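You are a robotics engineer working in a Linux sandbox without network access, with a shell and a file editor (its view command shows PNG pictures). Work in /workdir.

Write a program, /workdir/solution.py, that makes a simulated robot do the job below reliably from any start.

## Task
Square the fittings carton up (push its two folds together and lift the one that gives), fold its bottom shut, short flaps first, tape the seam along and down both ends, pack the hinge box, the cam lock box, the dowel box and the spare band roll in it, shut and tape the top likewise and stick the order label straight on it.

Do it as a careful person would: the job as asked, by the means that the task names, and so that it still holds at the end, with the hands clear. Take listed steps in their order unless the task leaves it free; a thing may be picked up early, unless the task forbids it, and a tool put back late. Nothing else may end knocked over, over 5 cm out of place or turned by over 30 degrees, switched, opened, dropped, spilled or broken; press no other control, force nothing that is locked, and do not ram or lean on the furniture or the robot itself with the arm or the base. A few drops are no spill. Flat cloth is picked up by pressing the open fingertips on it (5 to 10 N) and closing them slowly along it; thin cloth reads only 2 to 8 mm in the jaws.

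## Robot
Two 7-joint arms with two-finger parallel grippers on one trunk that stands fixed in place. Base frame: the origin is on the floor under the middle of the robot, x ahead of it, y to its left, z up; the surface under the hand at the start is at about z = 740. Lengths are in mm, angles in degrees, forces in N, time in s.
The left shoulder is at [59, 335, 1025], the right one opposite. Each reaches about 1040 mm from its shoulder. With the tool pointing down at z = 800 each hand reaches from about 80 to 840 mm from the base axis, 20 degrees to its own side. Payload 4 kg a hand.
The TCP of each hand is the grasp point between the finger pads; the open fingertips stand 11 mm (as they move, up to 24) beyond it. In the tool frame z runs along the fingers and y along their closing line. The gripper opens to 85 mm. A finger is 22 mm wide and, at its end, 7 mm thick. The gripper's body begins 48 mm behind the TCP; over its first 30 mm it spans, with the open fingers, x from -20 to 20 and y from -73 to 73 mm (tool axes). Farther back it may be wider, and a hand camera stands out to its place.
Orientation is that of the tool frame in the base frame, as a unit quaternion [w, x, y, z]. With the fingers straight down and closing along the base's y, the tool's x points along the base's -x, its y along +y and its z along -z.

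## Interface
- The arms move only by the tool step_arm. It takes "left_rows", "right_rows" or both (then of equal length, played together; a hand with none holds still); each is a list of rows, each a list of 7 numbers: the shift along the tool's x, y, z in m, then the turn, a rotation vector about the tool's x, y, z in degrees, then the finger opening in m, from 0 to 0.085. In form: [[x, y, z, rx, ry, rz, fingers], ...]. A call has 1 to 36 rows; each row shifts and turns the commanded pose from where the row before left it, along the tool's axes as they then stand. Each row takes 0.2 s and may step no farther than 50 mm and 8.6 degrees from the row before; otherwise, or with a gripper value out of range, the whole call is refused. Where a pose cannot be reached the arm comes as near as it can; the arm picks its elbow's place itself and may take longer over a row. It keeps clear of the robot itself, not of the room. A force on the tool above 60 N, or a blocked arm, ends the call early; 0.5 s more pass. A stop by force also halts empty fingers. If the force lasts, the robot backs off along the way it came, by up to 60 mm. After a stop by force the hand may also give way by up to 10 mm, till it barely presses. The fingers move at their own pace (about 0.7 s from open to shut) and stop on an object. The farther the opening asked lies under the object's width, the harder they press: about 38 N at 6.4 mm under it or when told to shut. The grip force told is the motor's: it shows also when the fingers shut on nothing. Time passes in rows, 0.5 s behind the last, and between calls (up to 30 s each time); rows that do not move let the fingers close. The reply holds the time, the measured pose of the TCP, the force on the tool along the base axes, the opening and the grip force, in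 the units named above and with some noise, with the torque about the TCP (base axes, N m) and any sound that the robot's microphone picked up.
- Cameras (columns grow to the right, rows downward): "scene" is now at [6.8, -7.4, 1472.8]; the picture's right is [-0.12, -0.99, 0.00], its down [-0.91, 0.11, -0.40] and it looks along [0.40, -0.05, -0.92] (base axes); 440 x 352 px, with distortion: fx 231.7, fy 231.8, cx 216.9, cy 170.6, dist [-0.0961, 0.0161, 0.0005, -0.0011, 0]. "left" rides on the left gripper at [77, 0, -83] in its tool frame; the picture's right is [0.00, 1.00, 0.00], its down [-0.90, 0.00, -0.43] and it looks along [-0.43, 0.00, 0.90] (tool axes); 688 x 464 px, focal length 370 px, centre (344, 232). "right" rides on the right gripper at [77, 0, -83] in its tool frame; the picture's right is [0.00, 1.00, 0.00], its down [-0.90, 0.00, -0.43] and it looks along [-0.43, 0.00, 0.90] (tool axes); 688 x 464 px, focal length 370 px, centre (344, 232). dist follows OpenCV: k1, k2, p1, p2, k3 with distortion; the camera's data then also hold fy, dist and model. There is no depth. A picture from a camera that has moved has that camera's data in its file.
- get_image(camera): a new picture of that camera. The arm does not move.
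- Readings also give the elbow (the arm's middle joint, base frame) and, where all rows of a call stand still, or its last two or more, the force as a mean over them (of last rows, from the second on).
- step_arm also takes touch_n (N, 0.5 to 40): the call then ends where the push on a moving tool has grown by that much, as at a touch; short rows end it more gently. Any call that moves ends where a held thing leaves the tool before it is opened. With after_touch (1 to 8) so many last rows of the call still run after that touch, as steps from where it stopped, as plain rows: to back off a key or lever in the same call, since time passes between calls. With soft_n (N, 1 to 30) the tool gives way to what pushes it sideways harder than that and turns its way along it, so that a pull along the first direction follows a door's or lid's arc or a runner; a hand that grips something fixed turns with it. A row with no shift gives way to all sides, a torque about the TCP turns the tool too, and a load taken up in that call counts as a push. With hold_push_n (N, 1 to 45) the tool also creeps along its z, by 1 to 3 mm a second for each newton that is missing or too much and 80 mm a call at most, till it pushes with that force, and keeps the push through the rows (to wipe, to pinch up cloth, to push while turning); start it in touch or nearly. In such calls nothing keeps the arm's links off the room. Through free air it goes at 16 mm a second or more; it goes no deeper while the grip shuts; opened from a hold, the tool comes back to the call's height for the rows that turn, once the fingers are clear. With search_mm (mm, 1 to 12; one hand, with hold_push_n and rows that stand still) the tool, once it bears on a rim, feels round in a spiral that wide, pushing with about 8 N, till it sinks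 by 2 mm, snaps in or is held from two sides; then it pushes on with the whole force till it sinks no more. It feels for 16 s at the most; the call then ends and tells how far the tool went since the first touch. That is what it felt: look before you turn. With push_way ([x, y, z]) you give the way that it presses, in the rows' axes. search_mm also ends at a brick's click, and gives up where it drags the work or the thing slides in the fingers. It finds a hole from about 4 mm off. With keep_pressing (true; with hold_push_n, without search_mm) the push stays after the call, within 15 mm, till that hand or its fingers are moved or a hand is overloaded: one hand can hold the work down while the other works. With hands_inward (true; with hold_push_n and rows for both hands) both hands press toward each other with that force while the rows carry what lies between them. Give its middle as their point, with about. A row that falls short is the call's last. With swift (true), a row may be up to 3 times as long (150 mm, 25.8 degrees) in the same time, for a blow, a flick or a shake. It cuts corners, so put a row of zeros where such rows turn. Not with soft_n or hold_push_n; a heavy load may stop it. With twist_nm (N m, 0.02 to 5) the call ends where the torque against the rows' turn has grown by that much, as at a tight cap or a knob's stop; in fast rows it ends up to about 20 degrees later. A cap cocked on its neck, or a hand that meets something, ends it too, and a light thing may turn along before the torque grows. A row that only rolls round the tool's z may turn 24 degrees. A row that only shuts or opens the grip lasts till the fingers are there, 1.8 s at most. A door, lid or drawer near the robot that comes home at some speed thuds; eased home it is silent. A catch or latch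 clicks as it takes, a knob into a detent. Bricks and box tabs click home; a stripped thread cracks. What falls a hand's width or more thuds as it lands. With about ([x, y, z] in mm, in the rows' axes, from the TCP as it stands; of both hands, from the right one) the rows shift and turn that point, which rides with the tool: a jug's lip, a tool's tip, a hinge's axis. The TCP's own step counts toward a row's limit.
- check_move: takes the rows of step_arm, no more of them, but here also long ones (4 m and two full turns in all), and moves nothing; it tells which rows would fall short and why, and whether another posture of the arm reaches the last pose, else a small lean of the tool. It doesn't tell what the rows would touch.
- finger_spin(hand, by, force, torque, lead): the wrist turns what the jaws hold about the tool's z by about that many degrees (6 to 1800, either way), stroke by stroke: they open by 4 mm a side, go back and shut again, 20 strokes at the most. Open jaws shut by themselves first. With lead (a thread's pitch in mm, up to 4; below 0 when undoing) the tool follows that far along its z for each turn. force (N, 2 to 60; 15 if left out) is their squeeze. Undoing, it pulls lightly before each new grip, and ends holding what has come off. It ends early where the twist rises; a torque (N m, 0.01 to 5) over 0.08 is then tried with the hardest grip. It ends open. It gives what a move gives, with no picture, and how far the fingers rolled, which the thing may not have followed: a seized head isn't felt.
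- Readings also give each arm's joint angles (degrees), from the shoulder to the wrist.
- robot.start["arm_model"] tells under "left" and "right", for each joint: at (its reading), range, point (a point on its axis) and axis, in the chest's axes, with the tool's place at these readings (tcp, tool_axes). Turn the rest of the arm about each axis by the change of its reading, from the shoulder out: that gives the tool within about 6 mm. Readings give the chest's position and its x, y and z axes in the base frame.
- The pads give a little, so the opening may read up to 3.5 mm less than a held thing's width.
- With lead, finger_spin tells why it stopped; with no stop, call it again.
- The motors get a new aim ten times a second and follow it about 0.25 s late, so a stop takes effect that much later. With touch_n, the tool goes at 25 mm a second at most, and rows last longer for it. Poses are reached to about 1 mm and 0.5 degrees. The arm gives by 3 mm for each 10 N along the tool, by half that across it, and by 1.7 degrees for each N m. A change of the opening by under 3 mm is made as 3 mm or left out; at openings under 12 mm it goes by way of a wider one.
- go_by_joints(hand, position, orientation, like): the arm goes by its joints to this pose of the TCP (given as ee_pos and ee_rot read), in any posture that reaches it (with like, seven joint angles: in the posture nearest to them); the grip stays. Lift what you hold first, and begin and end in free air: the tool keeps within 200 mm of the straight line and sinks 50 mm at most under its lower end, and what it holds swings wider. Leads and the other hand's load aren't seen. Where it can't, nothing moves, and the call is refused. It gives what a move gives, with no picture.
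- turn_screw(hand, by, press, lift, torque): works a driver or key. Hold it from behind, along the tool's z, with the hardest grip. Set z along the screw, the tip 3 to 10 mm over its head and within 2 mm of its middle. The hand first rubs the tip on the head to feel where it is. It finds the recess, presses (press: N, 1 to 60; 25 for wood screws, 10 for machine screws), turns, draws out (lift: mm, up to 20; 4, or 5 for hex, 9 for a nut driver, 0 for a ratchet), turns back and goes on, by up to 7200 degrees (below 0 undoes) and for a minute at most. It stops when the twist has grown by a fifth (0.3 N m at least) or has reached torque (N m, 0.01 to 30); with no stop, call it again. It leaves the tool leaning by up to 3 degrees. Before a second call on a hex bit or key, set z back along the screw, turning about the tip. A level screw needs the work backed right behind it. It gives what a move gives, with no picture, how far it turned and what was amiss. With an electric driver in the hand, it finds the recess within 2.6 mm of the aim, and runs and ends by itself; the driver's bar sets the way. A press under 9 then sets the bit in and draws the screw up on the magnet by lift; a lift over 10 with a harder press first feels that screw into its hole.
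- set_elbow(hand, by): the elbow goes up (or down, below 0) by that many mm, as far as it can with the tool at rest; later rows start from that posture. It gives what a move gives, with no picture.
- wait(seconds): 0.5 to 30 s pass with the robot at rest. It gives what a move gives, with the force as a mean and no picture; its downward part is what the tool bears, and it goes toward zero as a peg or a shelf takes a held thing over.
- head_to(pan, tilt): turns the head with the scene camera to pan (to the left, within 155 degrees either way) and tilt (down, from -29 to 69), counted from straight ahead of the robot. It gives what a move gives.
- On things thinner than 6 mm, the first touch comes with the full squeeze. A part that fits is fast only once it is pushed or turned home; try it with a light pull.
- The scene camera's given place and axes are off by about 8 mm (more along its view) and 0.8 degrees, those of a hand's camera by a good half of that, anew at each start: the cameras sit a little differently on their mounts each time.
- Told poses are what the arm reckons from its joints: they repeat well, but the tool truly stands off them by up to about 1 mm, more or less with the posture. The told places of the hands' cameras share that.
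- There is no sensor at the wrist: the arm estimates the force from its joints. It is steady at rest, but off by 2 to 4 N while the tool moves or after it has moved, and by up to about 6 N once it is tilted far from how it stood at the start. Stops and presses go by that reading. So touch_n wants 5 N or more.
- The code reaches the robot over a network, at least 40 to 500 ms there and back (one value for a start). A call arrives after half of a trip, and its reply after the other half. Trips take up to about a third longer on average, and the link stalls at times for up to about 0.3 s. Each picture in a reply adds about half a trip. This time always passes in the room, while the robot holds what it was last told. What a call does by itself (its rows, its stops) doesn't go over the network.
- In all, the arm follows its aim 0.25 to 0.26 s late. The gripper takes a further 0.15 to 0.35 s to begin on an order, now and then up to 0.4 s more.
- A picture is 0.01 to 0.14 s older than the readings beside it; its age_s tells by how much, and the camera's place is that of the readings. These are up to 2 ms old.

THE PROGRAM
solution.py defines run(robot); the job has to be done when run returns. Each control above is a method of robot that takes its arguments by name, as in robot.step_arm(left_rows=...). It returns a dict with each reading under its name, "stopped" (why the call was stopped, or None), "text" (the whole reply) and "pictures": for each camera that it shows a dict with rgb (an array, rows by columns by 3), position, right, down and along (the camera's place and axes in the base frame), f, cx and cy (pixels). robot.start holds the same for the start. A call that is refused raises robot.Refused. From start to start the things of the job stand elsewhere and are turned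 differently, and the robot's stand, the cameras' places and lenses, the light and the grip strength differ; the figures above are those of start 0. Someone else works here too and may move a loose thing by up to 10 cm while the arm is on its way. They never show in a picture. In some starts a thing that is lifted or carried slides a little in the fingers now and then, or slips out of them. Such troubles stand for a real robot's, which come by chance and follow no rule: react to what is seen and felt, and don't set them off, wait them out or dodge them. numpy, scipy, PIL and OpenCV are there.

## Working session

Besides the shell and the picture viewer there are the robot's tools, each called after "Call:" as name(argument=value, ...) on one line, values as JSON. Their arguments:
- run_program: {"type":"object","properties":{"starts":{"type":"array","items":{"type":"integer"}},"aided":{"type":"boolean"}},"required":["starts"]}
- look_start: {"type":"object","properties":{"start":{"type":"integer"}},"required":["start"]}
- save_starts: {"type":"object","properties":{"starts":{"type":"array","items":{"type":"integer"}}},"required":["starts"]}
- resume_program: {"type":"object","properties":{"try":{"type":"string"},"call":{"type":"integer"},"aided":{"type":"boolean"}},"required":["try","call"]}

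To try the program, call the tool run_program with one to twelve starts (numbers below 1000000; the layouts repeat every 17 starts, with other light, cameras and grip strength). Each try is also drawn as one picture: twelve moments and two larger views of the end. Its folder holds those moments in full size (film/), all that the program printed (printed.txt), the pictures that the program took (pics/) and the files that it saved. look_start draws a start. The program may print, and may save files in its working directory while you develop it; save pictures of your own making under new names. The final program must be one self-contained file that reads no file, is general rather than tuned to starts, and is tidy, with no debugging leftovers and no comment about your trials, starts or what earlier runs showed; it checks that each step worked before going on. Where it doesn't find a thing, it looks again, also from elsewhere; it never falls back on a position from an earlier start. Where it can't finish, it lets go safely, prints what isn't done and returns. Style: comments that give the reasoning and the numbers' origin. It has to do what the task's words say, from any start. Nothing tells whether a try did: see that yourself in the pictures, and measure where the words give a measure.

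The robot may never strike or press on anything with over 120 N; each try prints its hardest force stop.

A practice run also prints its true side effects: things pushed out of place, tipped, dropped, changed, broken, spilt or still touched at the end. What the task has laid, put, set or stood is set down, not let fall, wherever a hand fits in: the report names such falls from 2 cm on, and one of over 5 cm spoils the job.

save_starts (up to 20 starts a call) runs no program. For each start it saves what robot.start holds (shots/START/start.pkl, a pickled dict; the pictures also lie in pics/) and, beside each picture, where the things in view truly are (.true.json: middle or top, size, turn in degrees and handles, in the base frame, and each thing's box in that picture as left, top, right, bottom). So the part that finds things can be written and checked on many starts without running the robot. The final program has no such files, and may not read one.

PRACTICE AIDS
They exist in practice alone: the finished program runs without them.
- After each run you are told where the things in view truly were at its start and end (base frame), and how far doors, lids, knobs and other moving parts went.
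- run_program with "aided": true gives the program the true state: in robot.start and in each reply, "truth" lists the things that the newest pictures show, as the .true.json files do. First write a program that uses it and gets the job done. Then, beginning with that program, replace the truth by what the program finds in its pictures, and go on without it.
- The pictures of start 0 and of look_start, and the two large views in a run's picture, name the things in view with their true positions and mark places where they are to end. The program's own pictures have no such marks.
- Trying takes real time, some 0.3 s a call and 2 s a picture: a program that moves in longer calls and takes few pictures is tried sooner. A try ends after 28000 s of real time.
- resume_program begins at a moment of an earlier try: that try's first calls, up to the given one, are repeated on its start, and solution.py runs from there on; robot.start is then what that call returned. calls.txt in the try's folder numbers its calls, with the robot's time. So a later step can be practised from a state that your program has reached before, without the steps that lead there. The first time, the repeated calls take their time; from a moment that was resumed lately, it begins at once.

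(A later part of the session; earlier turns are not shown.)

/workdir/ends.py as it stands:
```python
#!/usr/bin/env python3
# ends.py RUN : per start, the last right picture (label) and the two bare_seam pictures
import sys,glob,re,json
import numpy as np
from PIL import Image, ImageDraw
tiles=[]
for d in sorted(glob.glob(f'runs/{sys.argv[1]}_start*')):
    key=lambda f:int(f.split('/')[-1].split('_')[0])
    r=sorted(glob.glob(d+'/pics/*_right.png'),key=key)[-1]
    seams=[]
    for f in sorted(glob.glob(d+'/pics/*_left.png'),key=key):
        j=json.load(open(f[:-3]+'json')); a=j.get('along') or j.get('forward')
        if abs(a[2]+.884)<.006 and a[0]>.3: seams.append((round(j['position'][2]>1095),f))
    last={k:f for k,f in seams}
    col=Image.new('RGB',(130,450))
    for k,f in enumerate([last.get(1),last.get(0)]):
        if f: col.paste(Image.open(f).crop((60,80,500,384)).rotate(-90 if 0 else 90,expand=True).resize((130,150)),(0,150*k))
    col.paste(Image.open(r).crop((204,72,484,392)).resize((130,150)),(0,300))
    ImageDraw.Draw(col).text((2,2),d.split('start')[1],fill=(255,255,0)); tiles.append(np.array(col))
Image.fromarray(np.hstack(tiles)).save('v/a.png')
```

Call:
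run_program(starts=[86,88,91,92,93,94,95,96,97,100,101,102], aided=true)

```text
start 86: the program ran to its end; ended at 1209 s after 525 calls; force stops 0; side effects: none; picture: runs/064_start86/film.png
truly, at the start (base frame, mm): fittings carton middle [520.0, 139.0, 742.0], turned -33.0 degrees; hinge box middle [747.0, 512.0, 757.0], turned 147.0 degrees; fittings carton inside top [497.0, 104.0, 818.0], turned -33.0 degrees; cam lock box middle [571.0, 311.0, 755.0], turned 144.0 degrees; dowel box middle [563.0, 412.0, 756.0], turned -104.0 degrees; spare band roll middle [613.0, 569.0, 751.0], turned 129.0 degrees; order label middle [489.0, -318.0, 815.0], turned -114.0 degrees; fittings carton left bottom flap middle [446.0, 89.0, 748.0], turned to 0.0 degrees (shut 90.0, open 0.0); fittings carton front bottom flap middle [473.0, 66.0, 742.0], turned to 0.0 degrees (shut 90.0, open 0.0); fittings carton left wall middle [490.0, 158.0, 748.0], turned to 2.0 degrees (shut 90.0, open 0.0); fittings carton back bottom flap middle [599.0, -15.0, 751.0], turned to 0.0 degrees (shut 90.0, open 0.0); red tape gun middle [557.0, -135.0, 769.0], turned 7.0 degrees; fittings carton left top flap middle [535.0, 227.0, 748.0], turned to 0.0 degrees (shut 90.0, open 0.0); fittings carton back wall middle [646.0, 58.0, 751.0], turned to 178.0 degrees (shut 90.0, open 0.0); fittings carton front top flap middle [567.0, 211.0, 742.0], turned to 0.0 degrees (shut 90.0, open 0.0)
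truly, at the end (base frame, mm): fittings carton middle [610.0, 253.0, 790.0], turned -15.0 degrees; order label middle [602.0, 221.0, 840.0], turned -106.0 degrees; order label dispenser middle [535.0, -339.0, 777.0], turned -114.0 degrees; fittings carton left top flap middle [518.0, 197.0, 834.0], turned to 90.0 degrees (shut 90.0, open 0.0); fittings carton front top flap middle [600.0, 216.0, 838.0], turned to 90.3 degrees (shut 90.0, open 0.0); fittings carton left wall middle [481.0, 207.0, 790.0], turned to 90.8 degrees (shut 90.0, open 0.0); fittings carton back top flap middle [579.0, 142.0, 838.0], turned to 90.2 degrees (shut 90.0, open 0.0); red tape gun middle [561.0, -132.0, 769.0], turned 7.0 degrees; fittings carton back wall middle [569.0, 105.0, 790.0], turned to 89.2 degrees (shut 90.0, open 0.0)
truly, parts that move: fittings carton left bottom flap turns from 90 (shut) to 0 (open) degrees: 0 at the start, 0 to 134.6 on the way, 89.7 at the end; fittings carton front bottom flap turns from 90 (shut) to 0 (open) degrees: 0 at the start, 0 to 90.5 on the way, 90 at the end; fittings carton left wall turns from 90 (shut) to 0 (open) degrees: 2 at the start, 2 to 135 on the way, 90.8 at the end; fittings carton back bottom flap turns from 90 (shut) to 0 (open) degrees: 0 at the start, 0 to 90.3 on the way, 90 at the end; fittings carton left top flap turns from 90 (shut) to 0 (open) degrees: 0 at the start, 0 to 128 on the way, 90 at the end; fittings carton back wall turns from 90 (shut) to 0 (open) degrees: 178 at the start, 45 to 178 on the way, 89.2 at the end; fittings carton front top flap turns from 90 (shut) to 0 (open) degrees: 0 at the start, -0.5 to 90.3 on the way, 90.3 at the end; fittings carton back top flap turns from 90 (shut) to 0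 (open) degrees: 0 at the start, -0.4 to 90.6 on the way, 90.2 at the end
The carton is packed, taped and labelled.

start 88: the program ran to its end; ended at 1428 s after 605 calls; force stops 0; side effects: none; picture: runs/064_start88/film.png
truly, at the start (base frame, mm): fittings carton middle [543.0, 94.0, 742.0], turned -115.0 degrees; hinge box middle [621.0, 279.0, 757.0], turned -155.0 degrees; fittings carton inside top [505.0, 112.0, 818.0], turned -115.0 degrees; cam lock box middle [577.0, 385.0, 755.0], turned 93.0 degrees; dowel box middle [428.0, 321.0, 756.0], turned -18.0 degrees; spare band roll middle [471.0, 446.0, 751.0], turned -24.0 degrees; order label middle [438.0, -446.0, 815.0], turned -92.0 degrees; fittings carton back bottom flap middle [402.0, -6.0, 751.0], turned to 0.0 degrees (shut 90.0, open 0.0); fittings carton back wall middle [480.0, -42.0, 751.0], turned to 178.0 degrees (shut 90.0, open 0.0); fittings carton left bottom flap middle [483.0, 161.0, 748.0], turned to 0.0 degrees (shut 90.0, open 0.0); fittings carton back top flap middle [559.0, -78.0, 751.0], turned to 0.0 degrees (shut 90.0, open 0.0); fittings carton front bottom flap middle [464.0, 130.0, 742.0], turned to 0.0 degrees (shut 90.0, open 0.0); fittings carton left wall middle [558.0, 126.0, 748.0], turned to 2.0 degrees (shut 90.0, open 0.0); fittings carton front top flap middle [621.0, 58.0, 742.0], turned to 0.0 degrees (shut 90.0, open 0.0); fittings carton left top flap middle [632.0, 92.0, 748.0], turned to 0.0 degrees (shut 90.0, open 0.0); red tape gun middle [568.0, -270.0, 769.0], turned 15.0 degrees
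truly, at the end (base frame, mm): fittings carton middle [565.0, 232.0, 790.0], turned -15.0 degrees; order label middle [558.0, 199.0, 840.0], turned -108.0 degrees; fittings carton front top flap middle [555.0, 195.0, 838.0], turned to 90.3 degrees (shut 90.0, open 0.0); fittings carton left top flap middle [474.0, 176.0, 834.0], turned to 90.0 degrees (shut 90.0, open 0.0); order label dispenser middle [489.0, -448.0, 777.0], turned -92.0 degrees; fittings carton back top flap middle [534.0, 120.0, 838.0], turned to 90.2 degrees (shut 90.0, open 0.0); fittings carton left wall middle [437.0, 186.0, 790.0], turned to 90.4 degrees (shut 90.0, open 0.0); red tape gun middle [570.0, -269.0, 769.0], turned 14.0 degrees; fittings carton back wall middle [525.0, 83.0, 790.0], turned to 89.6 degrees (shut 90.0, open 0.0)
truly, parts that move: fittings carton back bottom flap turns from 90 (shut) to 0 (open) degrees: 0 at the start, 0 to 90.3 on the way, 90 at the end; fittings carton back wall turns from 90 (shut) to 0 (open) degrees: 178 at the start, 45 to 178 on the way, 89.6 at the end; fittings carton left bottom flap turns from 90 (shut) to 0 (open) degrees: 0 at the start, 0 to 133.2 on the way, 89.7 at the end; fittings carton back top flap turns from 90 (shut) to 0 (open) degrees: 0 at the start, -0.5 to 90.6 on the way, 90.2 at the end; fittings carton front bottom flap turns from 90 (shut) to 0 (open) degrees: 0 at the start, 0 to 90.6 on the way, 90 at the end; fittings carton left wall turns from 90 (shut) to 0 (open) degrees: 2 at the start, 2 to 135 on the way, 90.4 at the end; fittings carton front top flap turns from 90 (shut) to 0 (open) degrees: 0 at the start, -1.5 to 90.3 on the way, 90.3 at the end; fittings carton left top flap turns from 90 (shut)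 to 0 (open) degrees: 0 at the start, 0 to 127.8 on the way, 90 at the end
Trying to pack it and fold the short top flaps: the cam lock box slipped out of the fingers.
Trying to tape the top: the tape gun has slid in the fingers.
The carton is packed, taped and labelled.

start 91: the program ran to its end; ended at 1269 s after 528 calls; force stops 0; side effects: none; picture: runs/064_start91/film.png
truly, at the start (base frame, mm): fittings carton middle [622.0, 161.0, 742.0], turned -85.0 degrees; hinge box middle [733.0, 573.0, 757.0], turned -28.0 degrees; fittings carton inside top [581.0, 158.0, 818.0], turned -85.0 degrees; cam lock box middle [801.0, 186.0, 755.0], turned 51.0 degrees; dowel box middle [619.0, 356.0, 756.0], turned -68.0 degrees; spare band roll middle [515.0, 408.0, 751.0], turned 169.0 degrees; order label middle [542.0, -347.0, 815.0], turned -100.0 degrees; fittings carton back bottom flap middle [549.0, 5.0, 751.0], turned to 0.0 degrees (shut 90.0, open 0.0); fittings carton left bottom flap middle [537.0, 189.0, 748.0], turned to 0.0 degrees (shut 90.0, open 0.0); fittings carton left wall middle [620.0, 196.0, 748.0], turned to 2.0 degrees (shut 90.0, open 0.0); red tape gun middle [610.0, -174.0, 769.0], turned 5.0 degrees; fittings carton back wall middle [635.0, 12.0, 751.0], turned to 178.0 degrees (shut 90.0, open 0.0); fittings carton front bottom flap middle [536.0, 154.0, 742.0], turned to 0.0 degrees (shut 90.0, open 0.0); fittings carton left top flap middle [702.0, 203.0, 748.0], turned to 0.0 degrees (shut 90.0, open 0.0); fittings carton front top flap middle [709.0, 168.0, 742.0], turned to 0.0 degrees (shut 90.0, open 0.0); fittings carton back top flap middle [721.0, 19.0, 751.0], turned to 0.0 degrees (shut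 90.0, open 0.0)
truly, at the end (base frame, mm): fittings carton middle [613.0, 254.0, 790.0], turned -15.0 degrees; order label middle [605.0, 220.0, 840.0], turned -104.0 degrees; fittings carton left top flap middle [522.0, 198.0, 834.0], turned to 90.0 degrees (shut 90.0, open 0.0); fittings carton front top flap middle [603.0, 217.0, 838.0], turned to 90.3 degrees (shut 90.0, open 0.0); order label dispenser middle [591.0, -356.0, 777.0], turned -100.0 degrees; fittings carton left wall middle [485.0, 208.0, 790.0], turned to 89.9 degrees (shut 90.0, open 0.0); fittings carton back top flap middle [583.0, 142.0, 838.0], turned to 90.2 degrees (shut 90.0, open 0.0); red tape gun middle [612.0, -174.0, 769.0], turned 5.0 degrees; fittings carton back wall middle [574.0, 105.0, 790.0], turned to 90.1 degrees (shut 90.0, open 0.0)
truly, parts that move: fittings carton back bottom flap turns from 90 (shut) to 0 (open) degrees: 0 at the start, 0 to 90.3 on the way, 90 at the end; fittings carton left bottom flap turns from 90 (shut) to 0 (open) degrees: 0 at the start, 0 to 132.8 on the way, 89.7 at the end; fittings carton left wall turns from 90 (shut) to 0 (open) degrees: 2 at the start, 2 to 135 on the way, 89.9 at the end; fittings carton back wall turns from 90 (shut) to 0 (open) degrees: 178 at the start, 45 to 178 on the way, 90.1 at the end; fittings carton front bottom flap turns from 90 (shut) to 0 (open) degrees: 0 at the start, 0 to 90.6 on the way, 90 at the end; fittings carton left top flap turns from 90 (shut) to 0 (open) degrees: 0 at the start, 0 to 126.9 on the way, 90 at the end; fittings carton front top flap turns from 90 (shut) to 0 (open) degrees: 0 at the start, -1 to 90.3 on the way, 90.3 at the end; fittings carton back top flap turns from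 90 (shut) to 0 (open) degrees: 0 at the start, -0.8 to 90.6 on the way, 90.2 at the end
The carton is packed, taped and labelled.

start 92: the program ran to its end; ended at 1641 s after 631 calls; force stops 0; side effects: none; picture: runs/064_start92/film.png
truly, at the start (base frame, mm): fittings carton middle [572.0, 152.0, 742.0], turned -93.0 degrees; hinge box middle [675.0, 403.0, 757.0], turned -143.0 degrees; fittings carton inside top [530.0, 154.0, 818.0], turned -93.0 degrees; cam lock box middle [534.0, 429.0, 755.0], turned 67.0 degrees; dowel box middle [538.0, 318.0, 756.0], turned 161.0 degrees; spare band roll middle [861.0, 281.0, 751.0], turned 56.0 degrees; order label middle [546.0, -393.0, 815.0], turned -82.0 degrees; fittings carton back wall middle [564.0, 2.0, 751.0], turned to 178.0 degrees (shut 90.0, open 0.0); fittings carton back bottom flap middle [478.0, 7.0, 751.0], turned to 0.0 degrees (shut 90.0, open 0.0); fittings carton back top flap middle [650.0, -2.0, 751.0], turned to 0.0 degrees (shut 90.0, open 0.0); red tape gun middle [618.0, -245.0, 769.0], turned 0.0 degrees; fittings carton left bottom flap middle [492.0, 192.0, 748.0], turned to 0.0 degrees (shut 90.0, open 0.0); fittings carton left wall middle [574.0, 187.0, 748.0], turned to 2.0 degrees (shut 90.0, open 0.0); fittings carton front bottom flap middle [486.0, 157.0, 742.0], turned to 0.0 degrees (shut 90.0, open 0.0); fittings carton left top flap middle [656.0, 183.0, 748.0], turned to 0.0 degrees (shut 90.0, open 0.0); fittings carton front top flap middle [658.0, 147.0, 742.0], turned to 0.0 degrees (shut 90.0, open 0.0)
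truly, at the end (base frame, mm): fittings carton middle [650.0, 213.0, 790.0], turned -15.0 degrees; order label middle [643.0, 181.0, 840.0], turned -106.0 degrees; order label dispenser middle [596.0, -386.0, 777.0], turned -82.0 degrees; fittings carton left top flap middle [559.0, 158.0, 834.0], turned to 90.0 degrees (shut 90.0, open 0.0); fittings carton front top flap middle [640.0, 177.0, 838.0], turned to 90.3 degrees (shut 90.0, open 0.0); fittings carton left wall middle [522.0, 168.0, 790.0], turned to 89.8 degrees (shut 90.0, open 0.0); red tape gun middle [620.0, -247.0, 769.0], turned 0.0 degrees; fittings carton back top flap middle [621.0, 102.0, 838.0], turned to 90.2 degrees (shut 90.0, open 0.0); fittings carton back wall middle [611.0, 65.0, 790.0], turned to 90.2 degrees (shut 90.0, open 0.0)
truly, parts that move: fittings carton back wall turns from 90 (shut) to 0 (open) degrees: 178 at the start, 45 to 178 on the way, 90.2 at the end; fittings carton back bottom flap turns from 90 (shut) to 0 (open) degrees: 0 at the start, 0 to 90.3 on the way, 90 at the end; fittings carton back top flap turns from 90 (shut) to 0 (open) degrees: 0 at the start, -0.4 to 90.6 on the way, 90.2 at the end; fittings carton left bottom flap turns from 90 (shut) to 0 (open) degrees: 0 at the start, 0 to 129 on the way, 89.7 at the end; fittings carton left wall turns from 90 (shut) to 0 (open) degrees: 2 at the start, 2 to 135 on the way, 89.8 at the end; fittings carton front bottom flap turns from 90 (shut) to 0 (open) degrees: 0 at the start, 0 to 90.6 on the way, 90 at the end; fittings carton left top flap turns from 90 (shut) to 0 (open) degrees: 0 at the start, 0 to 127.2 on the way, 90 at the end; fittings carton front top flap turns from 90 (shut) to 0 (open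) degrees: 0 at the start, -1.1 to 90.3 on the way, 90.3 at the end
Trying to tape the top: the tape gun slipped out of the fingers.
The carton is packed, taped and labelled.

start 93: the program ran to its end; ended at 1534 s after 598 calls; force stops 0; side effects: none; picture: runs/064_start93/film.png
truly, at the start (base frame, mm): fittings carton middle [502.0, 29.0, 742.0], turned -82.0 degrees; hinge box middle [740.0, 222.0, 757.0], turned 64.0 degrees; fittings carton inside top [460.0, 23.0, 818.0], turned -82.0 degrees; cam lock box middle [708.0, 51.0, 755.0], turned 13.0 degrees; dowel box middle [589.0, 316.0, 756.0], turned -89.0 degrees; spare band roll middle [452.0, 199.0, 751.0], turned 42.0 degrees; order label middle [568.0, -467.0, 815.0], turned -111.0 degrees; fittings carton back wall middle [522.0, -120.0, 751.0], turned to 178.0 degrees (shut 90.0, open 0.0); fittings carton back bottom flap middle [437.0, -132.0, 751.0], turned to 0.0 degrees (shut 90.0, open 0.0); fittings carton back top flap middle [608.0, -108.0, 751.0], turned to 0.0 degrees (shut 90.0, open 0.0); red tape gun middle [590.0, -280.0, 769.0], turned 2.0 degrees; fittings carton front bottom flap middle [417.0, 17.0, 742.0], turned to 0.0 degrees (shut 90.0, open 0.0); fittings carton left wall middle [497.0, 63.0, 748.0], turned to 2.0 degrees (shut 90.0, open 0.0); fittings carton front top flap middle [588.0, 40.0, 742.0], turned to 0.0 degrees (shut 90.0, open 0.0); fittings carton left top flap middle [579.0, 74.0, 748.0], turned to 0.0 degrees (shut 90.0, open 0.0); fittings carton left bottom flap middle [416.0, 52.0, 748.0], turned to 0.0 degrees (shut 90.0, open 0.0)
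truly, at the end (base frame, mm): fittings carton middle [607.0, 254.0, 790.0], turned -15.0 degrees; order label middle [601.0, 222.0, 840.0], turned -104.0 degrees; fittings carton left top flap middle [518.0, 199.0, 834.0], turned to 90.0 degrees (shut 90.0, open 0.0); fittings carton front top flap middle [597.0, 217.0, 838.0], turned to 90.3 degrees (shut 90.0, open 0.0); fittings carton left wall middle [480.0, 208.0, 790.0], turned to 89.1 degrees (shut 90.0, open 0.0); fittings carton back top flap middle [580.0, 142.0, 838.0], turned to 90.2 degrees (shut 90.0, open 0.0); order label dispenser middle [615.0, -486.0, 777.0], turned -111.0 degrees; red tape gun middle [590.0, -279.0, 769.0], turned 2.0 degrees; fittings carton back wall middle [570.0, 105.0, 790.0], turned to 90.9 degrees (shut 90.0, open 0.0)
truly, parts that move: fittings carton back wall turns from 90 (shut) to 0 (open) degrees: 178 at the start, 45 to 178 on the way, 90.9 at the end; fittings carton back bottom flap turns from 90 (shut) to 0 (open) degrees: 0 at the start, 0 to 90.3 on the way, 90 at the end; fittings carton back top flap turns from 90 (shut) to 0 (open) degrees: 0 at the start, -1 to 90.6 on the way, 90.2 at the end; fittings carton front bottom flap turns from 90 (shut) to 0 (open) degrees: 0 at the start, 0 to 90.6 on the way, 90 at the end; fittings carton left wall turns from 90 (shut) to 0 (open) degrees: 2 at the start, 2 to 135 on the way, 89.1 at the end; fittings carton front top flap turns from 90 (shut) to 0 (open) degrees: 0 at the start, -0.9 to 90.3 on the way, 90.3 at the end; fittings carton left top flap turns from 90 (shut) to 0 (open) degrees: 0 at the start, 0 to 127.5 on the way, 90 at the end; fittings carton left bottom flap turns from 90 (shut) to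 0 (open) degrees: 0 at the start, 0 to 127.6 on the way, 89.7 at the end
Trying to square the carton up: the cam lock box slipped out of the fingers.
Trying to pack it and fold the short top flaps: the cam lock box slipped out of the fingers.
The carton is packed, taped and labelled.

start 94: the program ran to its end; ended at 1363 s after 570 calls; force stops 0; side effects: none; picture: runs/064_start94/film.png
truly, at the start (base frame, mm): fittings carton middle [685.0, 230.0, 742.0], turned -94.0 degrees; hinge box middle [732.0, 509.0, 757.0], turned 8.0 degrees; fittings carton inside top [643.0, 233.0, 818.0], turned -94.0 degrees; cam lock box middle [624.0, 459.0, 755.0], turned -88.0 degrees; dowel box middle [540.0, 439.0, 756.0], turned -41.0 degrees; spare band roll middle [541.0, 608.0, 751.0], turned -155.0 degrees; order label middle [733.0, -338.0, 815.0], turned -76.0 degrees; fittings carton right bottom flap middle [591.0, 51.0, 744.0], turned to -0.0 degrees (shut 90.0, open 0.0); fittings carton back bottom flap middle [589.0, 86.0, 751.0], turned to 0.0 degrees (shut 90.0, open 0.0); fittings carton left bottom flap middle [605.0, 271.0, 748.0], turned to 0.0 degrees (shut 90.0, open 0.0); fittings carton back wall middle [675.0, 81.0, 751.0], turned to 178.0 degrees (shut 90.0, open 0.0); red tape gun middle [663.0, -151.0, 769.0], turned -9.0 degrees
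truly, at the end (base frame, mm): fittings carton middle [637.0, 234.0, 790.0], turned -15.0 degrees; order label middle [631.0, 201.0, 840.0], turned -107.0 degrees; fittings carton left top flap middle [548.0, 179.0, 834.0], turned to 90.0 degrees (shut 90.0, open 0.0); fittings carton front top flap middle [627.0, 198.0, 838.0], turned to 90.3 degrees (shut 90.0, open 0.0); fittings carton left wall middle [511.0, 188.0, 790.0], turned to 88.7 degrees (shut 90.0, open 0.0); fittings carton back top flap middle [610.0, 122.0, 838.0], turned to 90.2 degrees (shut 90.0, open 0.0); red tape gun middle [665.0, -152.0, 769.0], turned -9.0 degrees; order label dispenser middle [782.0, -326.0, 777.0], turned -76.0 degrees; fittings carton back wall middle [601.0, 85.0, 790.0], turned to 91.3 degrees (shut 90.0, open 0.0)
truly, parts that move: fittings carton right bottom flap turns from 90 (shut) to 0 (open) degrees: -0 at the start, -0 to 125.9 on the way, 89.7 at the end; fittings carton back bottom flap turns from 90 (shut) to 0 (open) degrees: 0 at the start, 0 to 90.3 on the way, 90 at the end; fittings carton left bottom flap turns from 90 (shut) to 0 (open) degrees: 0 at the start, 0 to 124.1 on the way, 89.7 at the end; fittings carton back wall turns from 90 (shut) to 0 (open) degrees: 178 at the start, 45 to 178 on the way, 91.3 at the end; fittings carton front bottom flap turns from 90 (shut) to 0 (open) degrees: 0 at the start, 0 to 90.5 on the way, 90 at the end; fittings carton left wall turns from 90 (shut) to 0 (open) degrees: 2 at the start, 2 to 135 on the way, 88.7 at the end; fittings carton left top flap turns from 90 (shut) to 0 (open) degrees: 0 at the start, 0 to 124.8 on the way, 90 at the end; fittings carton back top flap turns from 90 (shut) to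 0 (open) degrees: 0 at the start, -0.4 to 90.4 on the way, 90.2 at the end
Trying to tape the bottom: the tape gun has slid in the fingers.
Trying to pack it and fold the short top flaps: the spare band roll slipped out of the fingers.
The carton is packed, taped and labelled.

start 95: the program ran to its end; ended at 1271 s after 512 calls; force stops 0; side effects: none; picture: runs/064_start95/film.png
truly, at the start (base frame, mm): fittings carton middle [565.0, 115.0, 742.0], turned -90.0 degrees; hinge box middle [520.0, 476.0, 757.0], turned -166.0 degrees; fittings carton inside top [523.0, 115.0, 818.0], turned -90.0 degrees; cam lock box middle [757.0, 216.0, 755.0], turned 80.0 degrees; dowel box middle [703.0, 437.0, 756.0], turned 179.0 degrees; spare band roll middle [425.0, 279.0, 751.0], turned -145.0 degrees; order label middle [602.0, -400.0, 815.0], turned -90.0 degrees; fittings carton back bottom flap middle [479.0, -35.0, 751.0], turned to 0.0 degrees (shut 90.0, open 0.0); fittings carton back wall middle [565.0, -35.0, 751.0], turned to 178.0 degrees (shut 90.0, open 0.0); fittings carton front bottom flap middle [479.0, 115.0, 742.0], turned to 0.0 degrees (shut 90.0, open 0.0); fittings carton left bottom flap middle [483.0, 150.0, 748.0], turned to 0.0 degrees (shut 90.0, open 0.0); fittings carton left wall middle [565.0, 150.0, 748.0], turned to 2.0 degrees (shut 90.0, open 0.0); fittings carton back top flap middle [651.0, -35.0, 751.0], turned to 0.0 degrees (shut 90.0, open 0.0); red tape gun middle [588.0, -245.0, 769.0], turned 0.0 degrees; fittings carton left top flap middle [647.0, 150.0, 748.0], turned to 0.0 degrees (shut 90.0, open 0.0); fittings carton front top flap middle [651.0, 115.0, 742.0], turned to 0.0 degrees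 (shut 90.0, open 0.0)
truly, at the end (base frame, mm): fittings carton middle [614.0, 209.0, 790.0], turned -25.0 degrees; order label middle [599.0, 173.0, 840.0], turned -114.0 degrees; fittings carton left top flap middle [514.0, 171.0, 834.0], turned to 90.0 degrees (shut 90.0, open 0.0); fittings carton front top flap middle [597.0, 175.0, 838.0], turned to 90.3 degrees (shut 90.0, open 0.0); fittings carton left wall middle [480.0, 187.0, 790.0], turned to 89.9 degrees (shut 90.0, open 0.0); order label dispenser middle [652.0, -400.0, 777.0], turned -90.0 degrees; red tape gun middle [587.0, -245.0, 769.0], turned -1.0 degrees; fittings carton back top flap middle [565.0, 105.0, 838.0], turned to 90.2 degrees (shut 90.0, open 0.0); fittings carton back wall middle [549.0, 70.0, 790.0], turned to 90.1 degrees (shut 90.0, open 0.0)
truly, parts that move: fittings carton back bottom flap turns from 90 (shut) to 0 (open) degrees: 0 at the start, 0 to 90.3 on the way, 90 at the end; fittings carton back wall turns from 90 (shut) to 0 (open) degrees: 178 at the start, 45 to 178 on the way, 90.1 at the end; fittings carton front bottom flap turns from 90 (shut) to 0 (open) degrees: 0 at the start, 0 to 90.6 on the way, 90 at the end; fittings carton left bottom flap turns from 90 (shut) to 0 (open) degrees: 0 at the start, 0 to 126.6 on the way, 89.7 at the end; fittings carton left wall turns from 90 (shut) to 0 (open) degrees: 2 at the start, 2 to 135 on the way, 89.9 at the end; fittings carton back top flap turns from 90 (shut) to 0 (open) degrees: 0 at the start, -0.3 to 90.6 on the way, 90.2 at the end; fittings carton left top flap turns from 90 (shut) to 0 (open) degrees: 0 at the start, 0 to 126.7 on the way, 90 at the end; fittings carton front top flap turns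 from 90 (shut) to 0 (open) degrees: 0 at the start, -0.9 to 90.3 on the way, 90.3 at the end
The carton is packed, taped and labelled.

start 96: the program ran to its end; ended at 1425 s after 501 calls; force stops 0; side effects: none; picture: runs/064_start96/film.png
truly, at the start (base frame, mm): fittings carton middle [631.0, 149.0, 742.0], turned -89.0 degrees; hinge box middle [779.0, 408.0, 757.0], turned 142.0 degrees; fittings carton inside top [588.0, 148.0, 818.0], turned -89.0 degrees; cam lock box middle [644.0, 463.0, 755.0], turned -108.0 degrees; dowel box middle [577.0, 328.0, 756.0], turned 143.0 degrees; spare band roll middle [496.0, 513.0, 751.0], turned 25.0 degrees; order label middle [698.0, -331.0, 815.0], turned -94.0 degrees; fittings carton left bottom flap middle [547.0, 182.0, 748.0], turned to 0.0 degrees (shut 90.0, open 0.0); fittings carton back bottom flap middle [547.0, -3.0, 751.0], turned to 0.0 degrees (shut 90.0, open 0.0); fittings carton left wall middle [630.0, 184.0, 748.0], turned to 2.0 degrees (shut 90.0, open 0.0); fittings carton right bottom flap middle [551.0, -38.0, 744.0], turned to -0.0 degrees (shut 90.0, open 0.0); fittings carton front bottom flap middle [544.0, 147.0, 742.0], turned to 0.0 degrees (shut 90.0, open 0.0); fittings carton left top flap middle [712.0, 185.0, 748.0], turned to 0.0 degrees (shut 90.0, open 0.0); fittings carton back wall middle [633.0, -1.0, 751.0], turned to 178.0 degrees (shut 90.0, open 0.0); fittings carton front top flap middle [717.0, 150.0, 742.0], turned to 0.0 degrees (shut 90.0, open 0.0); red tape gun middle [647.0, -177.0, 769.0], turned -4.0 degrees
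truly, at the end (base frame, mm): fittings carton middle [658.0, 191.0, 790.0], turned -20.0 degrees; order label middle [647.0, 160.0, 840.0], turned -111.0 degrees; fittings carton left top flap middle [562.0, 144.0, 834.0], turned to 90.0 degrees (shut 90.0, open 0.0); fittings carton front top flap middle [645.0, 155.0, 838.0], turned to 90.3 degrees (shut 90.0, open 0.0); fittings carton left wall middle [526.0, 157.0, 790.0], turned to 90.4 degrees (shut 90.0, open 0.0); red tape gun middle [648.0, -175.0, 769.0], turned -5.0 degrees; order label dispenser middle [748.0, -335.0, 777.0], turned -94.0 degrees; fittings carton back top flap middle [618.0, 83.0, 838.0], turned to 90.2 degrees (shut 90.0, open 0.0)
truly, parts that move: fittings carton left bottom flap turns from 90 (shut) to 0 (open) degrees: 0 at the start, 0 to 134.1 on the way, 89.7 at the end; fittings carton back bottom flap turns from 90 (shut) to 0 (open) degrees: 0 at the start, 0 to 90.3 on the way, 90 at the end; fittings carton left wall turns from 90 (shut) to 0 (open) degrees: 2 at the start, 2 to 135 on the way, 90.4 at the end; fittings carton right bottom flap turns from 90 (shut) to 0 (open) degrees: -0 at the start, -0 to 123.8 on the way, 89.7 at the end; fittings carton front bottom flap turns from 90 (shut) to 0 (open) degrees: 0 at the start, 0 to 90.6 on the way, 90 at the end; fittings carton left top flap turns from 90 (shut) to 0 (open) degrees: 0 at the start, 0 to 125.6 on the way, 90 at the end; fittings carton back wall turns from 90 (shut) to 0 (open) degrees: 178 at the start, 45 to 178 on the way, 89.6 at the end; fittings carton front top flap turns from 90 (shut) to 0 (open) degrees: 0 at the start, -0.6 to 90.3 on the way, 90.3 at the end
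The carton is packed, taped and labelled.

start 97: the program ran to its end; ended at 1382 s after 596 calls; force stops 0; side effects: none; picture: runs/064_start97/film.png
truly, at the start (base frame, mm): fittings carton middle [515.0, 65.0, 742.0], turned -90.0 degrees; hinge box middle [687.0, 256.0, 757.0], turned 19.0 degrees; fittings carton inside top [473.0, 65.0, 818.0], turned -90.0 degrees; cam lock box middle [399.0, 284.0, 755.0], turned -126.0 degrees; dowel box middle [501.0, 453.0, 756.0], turned -93.0 degrees; spare band roll middle [591.0, 345.0, 751.0], turned -175.0 degrees; order label middle [552.0, -450.0, 815.0], turned -90.0 degrees; fittings carton back bottom flap middle [429.0, -85.0, 751.0], turned to 0.0 degrees (shut 90.0, open 0.0); fittings carton front bottom flap middle [429.0, 65.0, 742.0], turned to 0.0 degrees (shut 90.0, open 0.0); fittings carton back wall middle [515.0, -85.0, 751.0], turned to 178.0 degrees (shut 90.0, open 0.0); fittings carton left bottom flap middle [433.0, 100.0, 748.0], turned to 0.0 degrees (shut 90.0, open 0.0); fittings carton left wall middle [515.0, 100.0, 748.0], turned to 2.0 degrees (shut 90.0, open 0.0); fittings carton back top flap middle [601.0, -85.0, 751.0], turned to 0.0 degrees (shut 90.0, open 0.0); fittings carton left top flap middle [597.0, 100.0, 748.0], turned to 0.0 degrees (shut 90.0, open 0.0); fittings carton front top flap middle [601.0, 65.0, 742.0], turned to 0.0 degrees (shut 90.0, open 0.0); red tape gun middle [538.0, -295.0, 769.0], turned 0.0 degrees
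truly, at the end (base frame, mm): fittings carton middle [541.0, 234.0, 790.0], turned -15.0 degrees; order label middle [536.0, 201.0, 840.0], turned -104.0 degrees; fittings carton front top flap middle [531.0, 197.0, 838.0], turned to 90.3 degrees (shut 90.0, open 0.0); fittings carton left top flap middle [452.0, 180.0, 834.0], turned to 90.0 degrees (shut 90.0, open 0.0); fittings carton back top flap middle [515.0, 121.0, 838.0], turned to 90.2 degrees (shut 90.0, open 0.0); red tape gun middle [539.0, -294.0, 769.0], turned 0.0 degrees; order label dispenser middle [602.0, -450.0, 777.0], turned -90.0 degrees; fittings carton left wall middle [415.0, 188.0, 790.0], turned to 88.1 degrees (shut 90.0, open 0.0); fittings carton right wall middle [631.0, 130.0, 790.0], turned to 88.1 degrees (shut 90.0, open 0.0); fittings carton back wall middle [505.0, 85.0, 790.0], turned to 91.9 degrees (shut 90.0, open 0.0)
truly, parts that move: fittings carton back bottom flap turns from 90 (shut) to 0 (open) degrees: 0 at the start, 0 to 90.3 on the way, 90 at the end; fittings carton front bottom flap turns from 90 (shut) to 0 (open) degrees: 0 at the start, 0 to 90.5 on the way, 90 at the end; fittings carton back wall turns from 90 (shut) to 0 (open) degrees: 178 at the start, 45 to 178 on the way, 91.9 at the end; fittings carton left bottom flap turns from 90 (shut) to 0 (open) degrees: 0 at the start, 0 to 127.3 on the way, 89.7 at the end; fittings carton left wall turns from 90 (shut) to 0 (open) degrees: 2 at the start, 2 to 135 on the way, 88.1 at the end; fittings carton back top flap turns from 90 (shut) to 0 (open) degrees: 0 at the start, -0.5 to 90.5 on the way, 90.2 at the end; fittings carton left top flap turns from 90 (shut) to 0 (open) degrees: 0 at the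 start, 0 to 127.6 on the way, 90 at the end; fittings carton front top flap turns from 90 (shut) to 0 (open) degrees: 0 at the start, -0.7 to 90.3 on the way, 90.3 at the end
Trying to square the carton up: the hinge box slipped out of the fingers.
Trying to pack it and fold the short top flaps: the hinge box slipped out of the fingers.
The carton is packed, taped and labelled.

start 100: the program ran to its end; ended at 1364 s after 540 calls; force stops 0; side effects: none; picture: runs/064_start100/film.png
truly, at the start (base frame, mm): fittings carton middle [528.0, 55.0, 742.0], turned -87.0 degrees; hinge box middle [788.0, 189.0, 757.0], turned 3.0 degrees; fittings carton inside top [485.0, 53.0, 818.0], turned -87.0 degrees; cam lock box middle [637.0, 233.0, 755.0], turned -61.0 degrees; dowel box middle [769.0, 91.0, 756.0], turned -174.0 degrees; spare band roll middle [527.0, 336.0, 751.0], turned 178.0 degrees; order label middle [555.0, -514.0, 815.0], turned -71.0 degrees; fittings carton back wall middle [535.0, -95.0, 751.0], turned to 178.0 degrees (shut 90.0, open 0.0); fittings carton back bottom flap middle [449.0, -99.0, 751.0], turned to 0.0 degrees (shut 90.0, open 0.0); fittings carton back top flap middle [621.0, -90.0, 751.0], turned to 0.0 degrees (shut 90.0, open 0.0); fittings carton left wall middle [526.0, 90.0, 748.0], turned to 2.0 degrees (shut 90.0, open 0.0); fittings carton left bottom flap middle [443.0, 86.0, 748.0], turned to 0.0 degrees (shut 90.0, open 0.0); red tape gun middle [652.0, -331.0, 769.0], turned 1.0 degrees; fittings carton front bottom flap middle [441.0, 51.0, 742.0], turned to 0.0 degrees (shut 90.0, open 0.0); fittings carton left top flap middle [608.0, 94.0, 748.0], turned to 0.0 degrees (shut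 90.0, open 0.0); fittings carton front top flap middle [614.0, 60.0, 742.0], turned to 0.0 degrees (shut 90.0, open 0.0)
truly, at the end (base frame, mm): fittings carton middle [632.0, 211.0, 790.0], turned -20.0 degrees; order label middle [623.0, 179.0, 840.0], turned -111.0 degrees; fittings carton left top flap middle [537.0, 163.0, 834.0], turned to 90.0 degrees (shut 90.0, open 0.0); fittings carton front top flap middle [619.0, 175.0, 838.0], turned to 90.3 degrees (shut 90.0, open 0.0); fittings carton left wall middle [501.0, 176.0, 790.0], turned to 89.9 degrees (shut 90.0, open 0.0); order label dispenser middle [603.0, -498.0, 777.0], turned -71.0 degrees; fittings carton back top flap middle [593.0, 102.0, 838.0], turned to 90.2 degrees (shut 90.0, open 0.0); red tape gun middle [655.0, -330.0, 769.0], turned 1.0 degrees; fittings carton back wall middle [580.0, 66.0, 790.0], turned to 90.1 degrees (shut 90.0, open 0.0)
truly, parts that move: fittings carton back wall turns from 90 (shut) to 0 (open) degrees: 178 at the start, 45 to 178 on the way, 90.1 at the end; fittings carton back bottom flap turns from 90 (shut) to 0 (open) degrees: 0 at the start, 0 to 90.3 on the way, 90 at the end; fittings carton back top flap turns from 90 (shut) to 0 (open) degrees: 0 at the start, -0.5 to 90.7 on the way, 90.2 at the end; fittings carton left wall turns from 90 (shut) to 0 (open) degrees: 2 at the start, 2 to 135 on the way, 89.9 at the end; fittings carton left bottom flap turns from 90 (shut) to 0 (open) degrees: 0 at the start, 0 to 135.4 on the way, 89.7 at the end; fittings carton front bottom flap turns from 90 (shut) to 0 (open) degrees: 0 at the start, 0 to 90.6 on the way, 90 at the end; fittings carton left top flap turns from 90 (shut) to 0 (open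) degrees: 0 at the start, 0 to 127.8 on the way, 90 at the end; fittings carton front top flap turns from 90 (shut) to 0 (open) degrees: 0 at the start, -1.4 to 90.3 on the way, 90.3 at the end
The carton is packed, taped and labelled.

start 101: the program ran to its end; ended at 1244 s after 544 calls; force stops 0; side effects: none; picture: runs/064_start101/film.png
truly, at the start (base frame, mm): fittings carton middle [468.0, 90.0, 742.0], turned -96.0 degrees; hinge box middle [650.0, 325.0, 757.0], turned 80.0 degrees; fittings carton inside top [427.0, 95.0, 818.0], turned -96.0 degrees; cam lock box middle [494.0, 353.0, 755.0], turned -93.0 degrees; dowel box middle [401.0, 311.0, 756.0], turned -26.0 degrees; spare band roll middle [453.0, 476.0, 751.0], turned 177.0 degrees; order label middle [472.0, -420.0, 815.0], turned -97.0 degrees; fittings carton back wall middle [453.0, -59.0, 751.0], turned to 178.0 degrees (shut 90.0, open 0.0); fittings carton back top flap middle [539.0, -68.0, 751.0], turned to 0.0 degrees (shut 90.0, open 0.0); fittings carton back bottom flap middle [367.0, -50.0, 751.0], turned to 0.0 degrees (shut 90.0, open 0.0); fittings carton front top flap middle [554.0, 82.0, 742.0], turned to 0.0 degrees (shut 90.0, open 0.0); fittings carton left wall middle [472.0, 125.0, 748.0], turned to 2.0 degrees (shut 90.0, open 0.0); fittings carton front bottom flap middle [383.0, 99.0, 742.0], turned to 0.0 degrees (shut 90.0, open 0.0); fittings carton left top flap middle [554.0, 117.0, 748.0], turned to 0.0 degrees (shut 90.0, open 0.0); fittings carton left bottom flap middle [390.0, 134.0, 748.0], turned to 0.0 degrees (shut 90.0, open 0.0); red tape gun middle [539.0, -265.0, 769.0], turned -6.0 degrees
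truly, at the end (base frame, mm): fittings carton middle [584.0, 211.0, 790.0], turned -20.0 degrees; order label middle [573.0, 178.0, 840.0], turned -109.0 degrees; order label dispenser middle [522.0, -427.0, 777.0], turned -97.0 degrees; fittings carton front top flap middle [571.0, 175.0, 838.0], turned to 90.3 degrees (shut 90.0, open 0.0); fittings carton left top flap middle [489.0, 164.0, 834.0], turned to 90.0 degrees (shut 90.0, open 0.0); red tape gun middle [539.0, -265.0, 769.0], turned -6.0 degrees; fittings carton left wall middle [453.0, 176.0, 790.0], turned to 89.4 degrees (shut 90.0, open 0.0); fittings carton back top flap middle [546.0, 102.0, 838.0], turned to 90.2 degrees (shut 90.0, open 0.0); fittings carton back wall middle [533.0, 66.0, 790.0], turned to 90.6 degrees (shut 90.0, open 0.0)
truly, parts that move: fittings carton back wall turns from 90 (shut) to 0 (open) degrees: 178 at the start, 45 to 178 on the way, 90.6 at the end; fittings carton back top flap turns from 90 (shut) to 0 (open) degrees: 0 at the start, -0.9 to 90.6 on the way, 90.2 at the end; fittings carton back bottom flap turns from 90 (shut) to 0 (open) degrees: 0 at the start, 0 to 90.3 on the way, 90 at the end; fittings carton front top flap turns from 90 (shut) to 0 (open) degrees: 0 at the start, -0.7 to 90.3 on the way, 90.3 at the end; fittings carton left wall turns from 90 (shut) to 0 (open) degrees: 2 at the start, 2 to 135 on the way, 89.4 at the end; fittings carton front bottom flap turns from 90 (shut) to 0 (open) degrees: 0 at the start, 0 to 90.6 on the way, 90 at the end; fittings carton left top flap turns from 90 (shut) to 0 (open) degrees: 0 at the start, 0 to 127.8 on the way, 90 at the end; fittings carton left bottom flap turns from 90 (shut) to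 0 (open) degrees: 0 at the start, 0 to 126.3 on the way, 89.7 at the end
Trying to pack it and fold the short top flaps: the spare band roll slipped out of the fingers.
The carton is packed, taped and labelled.

start 102: the program ran to its end; ended at 1438 s after 579 calls; force stops 0; side effects: none; picture: runs/064_start102/film.png
truly, at the start (base frame, mm): fittings carton middle [473.0, 12.0, 742.0], turned -90.0 degrees; hinge box middle [522.0, 175.0, 757.0], turned -174.0 degrees; fittings carton inside top [431.0, 12.0, 818.0], turned -90.0 degrees; cam lock box middle [488.0, 298.0, 755.0], turned -155.0 degrees; dowel box middle [366.0, 214.0, 756.0], turned -96.0 degrees; spare band roll middle [653.0, 152.0, 751.0], turned -107.0 degrees; order label middle [492.0, -499.0, 815.0], turned -77.0 degrees; fittings carton back wall middle [474.0, -138.0, 751.0], turned to 178.0 degrees (shut 90.0, open 0.0); fittings carton back top flap middle [561.0, -137.0, 751.0], turned to 0.0 degrees (shut 90.0, open 0.0); red tape gun middle [502.0, -309.0, 769.0], turned 0.0 degrees; fittings carton back bottom flap middle [388.0, -139.0, 751.0], turned to 0.0 degrees (shut 90.0, open 0.0); fittings carton front top flap middle [560.0, 13.0, 742.0], turned to 0.0 degrees (shut 90.0, open 0.0); fittings carton left bottom flap middle [391.0, 46.0, 748.0], turned to 0.0 degrees (shut 90.0, open 0.0); fittings carton left wall middle [473.0, 47.0, 748.0], turned to 2.0 degrees (shut 90.0, open 0.0); fittings carton left top flap middle [555.0, 48.0, 748.0], turned to 0.0 degrees (shut 90.0, open 0.0); fittings carton front bottom flap middle [387.0, 11.0, 742.0], turned to 0.0 degrees (shut 90.0, open 0.0)
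truly, at the end (base frame, mm): fittings carton middle [516.0, 236.0, 790.0], turned -15.0 degrees; order label middle [510.0, 202.0, 840.0], turned -105.0 degrees; fittings carton front top flap middle [507.0, 199.0, 838.0], turned to 90.3 degrees (shut 90.0, open 0.0); fittings carton left top flap middle [427.0, 181.0, 834.0], turned to 90.0 degrees (shut 90.0, open 0.0); fittings carton back top flap middle [489.0, 123.0, 838.0], turned to 90.2 degrees (shut 90.0, open 0.0); order label dispenser middle [541.0, -488.0, 777.0], turned -77.0 degrees; fittings carton left wall middle [390.0, 190.0, 790.0], turned to 88.9 degrees (shut 90.0, open 0.0); red tape gun middle [505.0, -307.0, 769.0], turned 1.0 degrees; fittings carton back wall middle [479.0, 86.0, 790.0], turned to 91.1 degrees (shut 90.0, open 0.0)
truly, parts that move: fittings carton back wall turns from 90 (shut) to 0 (open) degrees: 178 at the start, 45 to 178 on the way, 91.1 at the end; fittings carton back top flap turns from 90 (shut) to 0 (open) degrees: 0 at the start, -0.6 to 90.6 on the way, 90.2 at the end; fittings carton back bottom flap turns from 90 (shut) to 0 (open) degrees: 0 at the start, 0 to 90.3 on the way, 90 at the end; fittings carton front top flap turns from 90 (shut) to 0 (open) degrees: 0 at the start, -0.9 to 90.3 on the way, 90.3 at the end; fittings carton left bottom flap turns from 90 (shut) to 0 (open) degrees: 0 at the start, 0 to 130.3 on the way, 89.7 at the end; fittings carton left wall turns from 90 (shut) to 0 (open) degrees: 2 at the start, 2 to 135 on the way, 88.9 at the end; fittings carton left top flap turns from 90 (shut) to 0 (open) degrees: 0 at the start, 0 to 128.7 on the way, 90 at the end; fittings carton front bottom flap turns from 90 (shut)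 to 0 (open) degrees: 0 at the start, -0.1 to 90.6 on the way, 90 at the end
The carton is packed, taped and labelled.
```

```bash
cd /workdir; ./ends.py 064; for n in 88 93 94 97 101; do echo "-- $n"; grep -B1 -A16 "^!!.*\(box\|roll\) slipped" runs/064_start$n/log.txt | grep "SLIPPED\|^!!\|moved \[-\?[0-9][0-9]\|moved \[[-0-9]* -\?[0-9][0-9]\| 0.0 l" | sed -E 's/sh \[[^[]*//; s/stopped in//; s/: the held.*//' | cut -c1-130; done; grep -h -B4 "has slid" runs/064_start{88,94}/log.txt | grep -v "^[0-9]" | cut -c1-120
```

```text
-- 88
318 take_good:1744 SLIPPED  row 10 (left hand)
!! Trying to pack it and fold the short top flaps: the cam lock box slipped out of the fingers.
  see cam lo 0.9 l+r+s [603 401 740] y-79.9   moved [27 13] 7 err [1 2] 0.1 cpu 1.6
-- 93
62 set_aside:1783 SLIPPED  row 7 (left hand)
!! Trying to square the carton up: the cam lock box slipped out of the fingers.
  see cam lo 1.0 l+r+s [658 185 740] y9.0   moved [83 -291] 9 err [-1 1] 0.0 cpu 1.4
360 take_good:1744 SLIPPED  row 5 (left hand)
!! Trying to pack it and fold the short top flaps: the cam lock box slipped out of the fingers.
-- 94
372 put_good:1822 SLIPPED  row 6 (left hand)
!! Trying to pack it and fold the short top flaps: the spare band roll slipped out of the fingers.
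  see spare  0.0 l+r+s [540 607 740] y-26.0   moved [0 0] 0 err [-26 70] 27.0 cpu 1.9
  see spare  0.8 l+r+s [565 537 740] y-54.3   moved [25 -70] -28 err [-1 0] -1.3 cpu 2.0
-- 97
46 set_aside:1783 SLIPPED  row 10 (left hand)
!! Trying to square the carton up: the hinge box slipped out of the fingers.
  see dowel  0.6 l+r+s [497 454 740] y-92.7   moved [15 7] -90 err [-4 1] 0.3 cpu 1.5
315 take_good:1744 SLIPPED  row 7 (left hand)
!! Trying to pack it and fold the short top flaps: the hinge box slipped out of the fingers.
  see spare  0.0 l+r+s [399 496 740] y0.0   moved [0 0] 0 err [-2 -1] -5.0 cpu 2.1
  see spare  0.0 l+r+s [399 496 740] y0.0   moved [0 0] 0 err [-2 -1] -5.0 cpu 2.2
-- 101
346 take_good:1744 SLIPPED  row 9 (left hand)
!! Trying to pack it and fold the short top flaps: the spare band roll slipped out of the fingers.
  see spare  0.0 l+r+s [452 477 740] y5.1   moved [0 0] 0 err [-6 4] -0.9 cpu 1.6
  fit slide [-0 0 0] 0.0 [  3.5   0.  -21.1   1.5] 79.6 137
  -> gun_slide [  4.2   0.  -22.1]
  true gun: dx -1.1 z at centre 19.9 turn -8.6
!! Trying to tape the top: the tape gun has slid in the fingers.
--
  fit slide [-0 0 0] 0.0 [  4.3   0.  -15.8   2.1] 92.6 136
  -> gun_slide [  3.7   0.  -17.5]
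  true gun: dx 1.9 z at centre 14.9 turn -5.4
!! Trying to tape the bottom: the tape gun has slid in the fingers.
```

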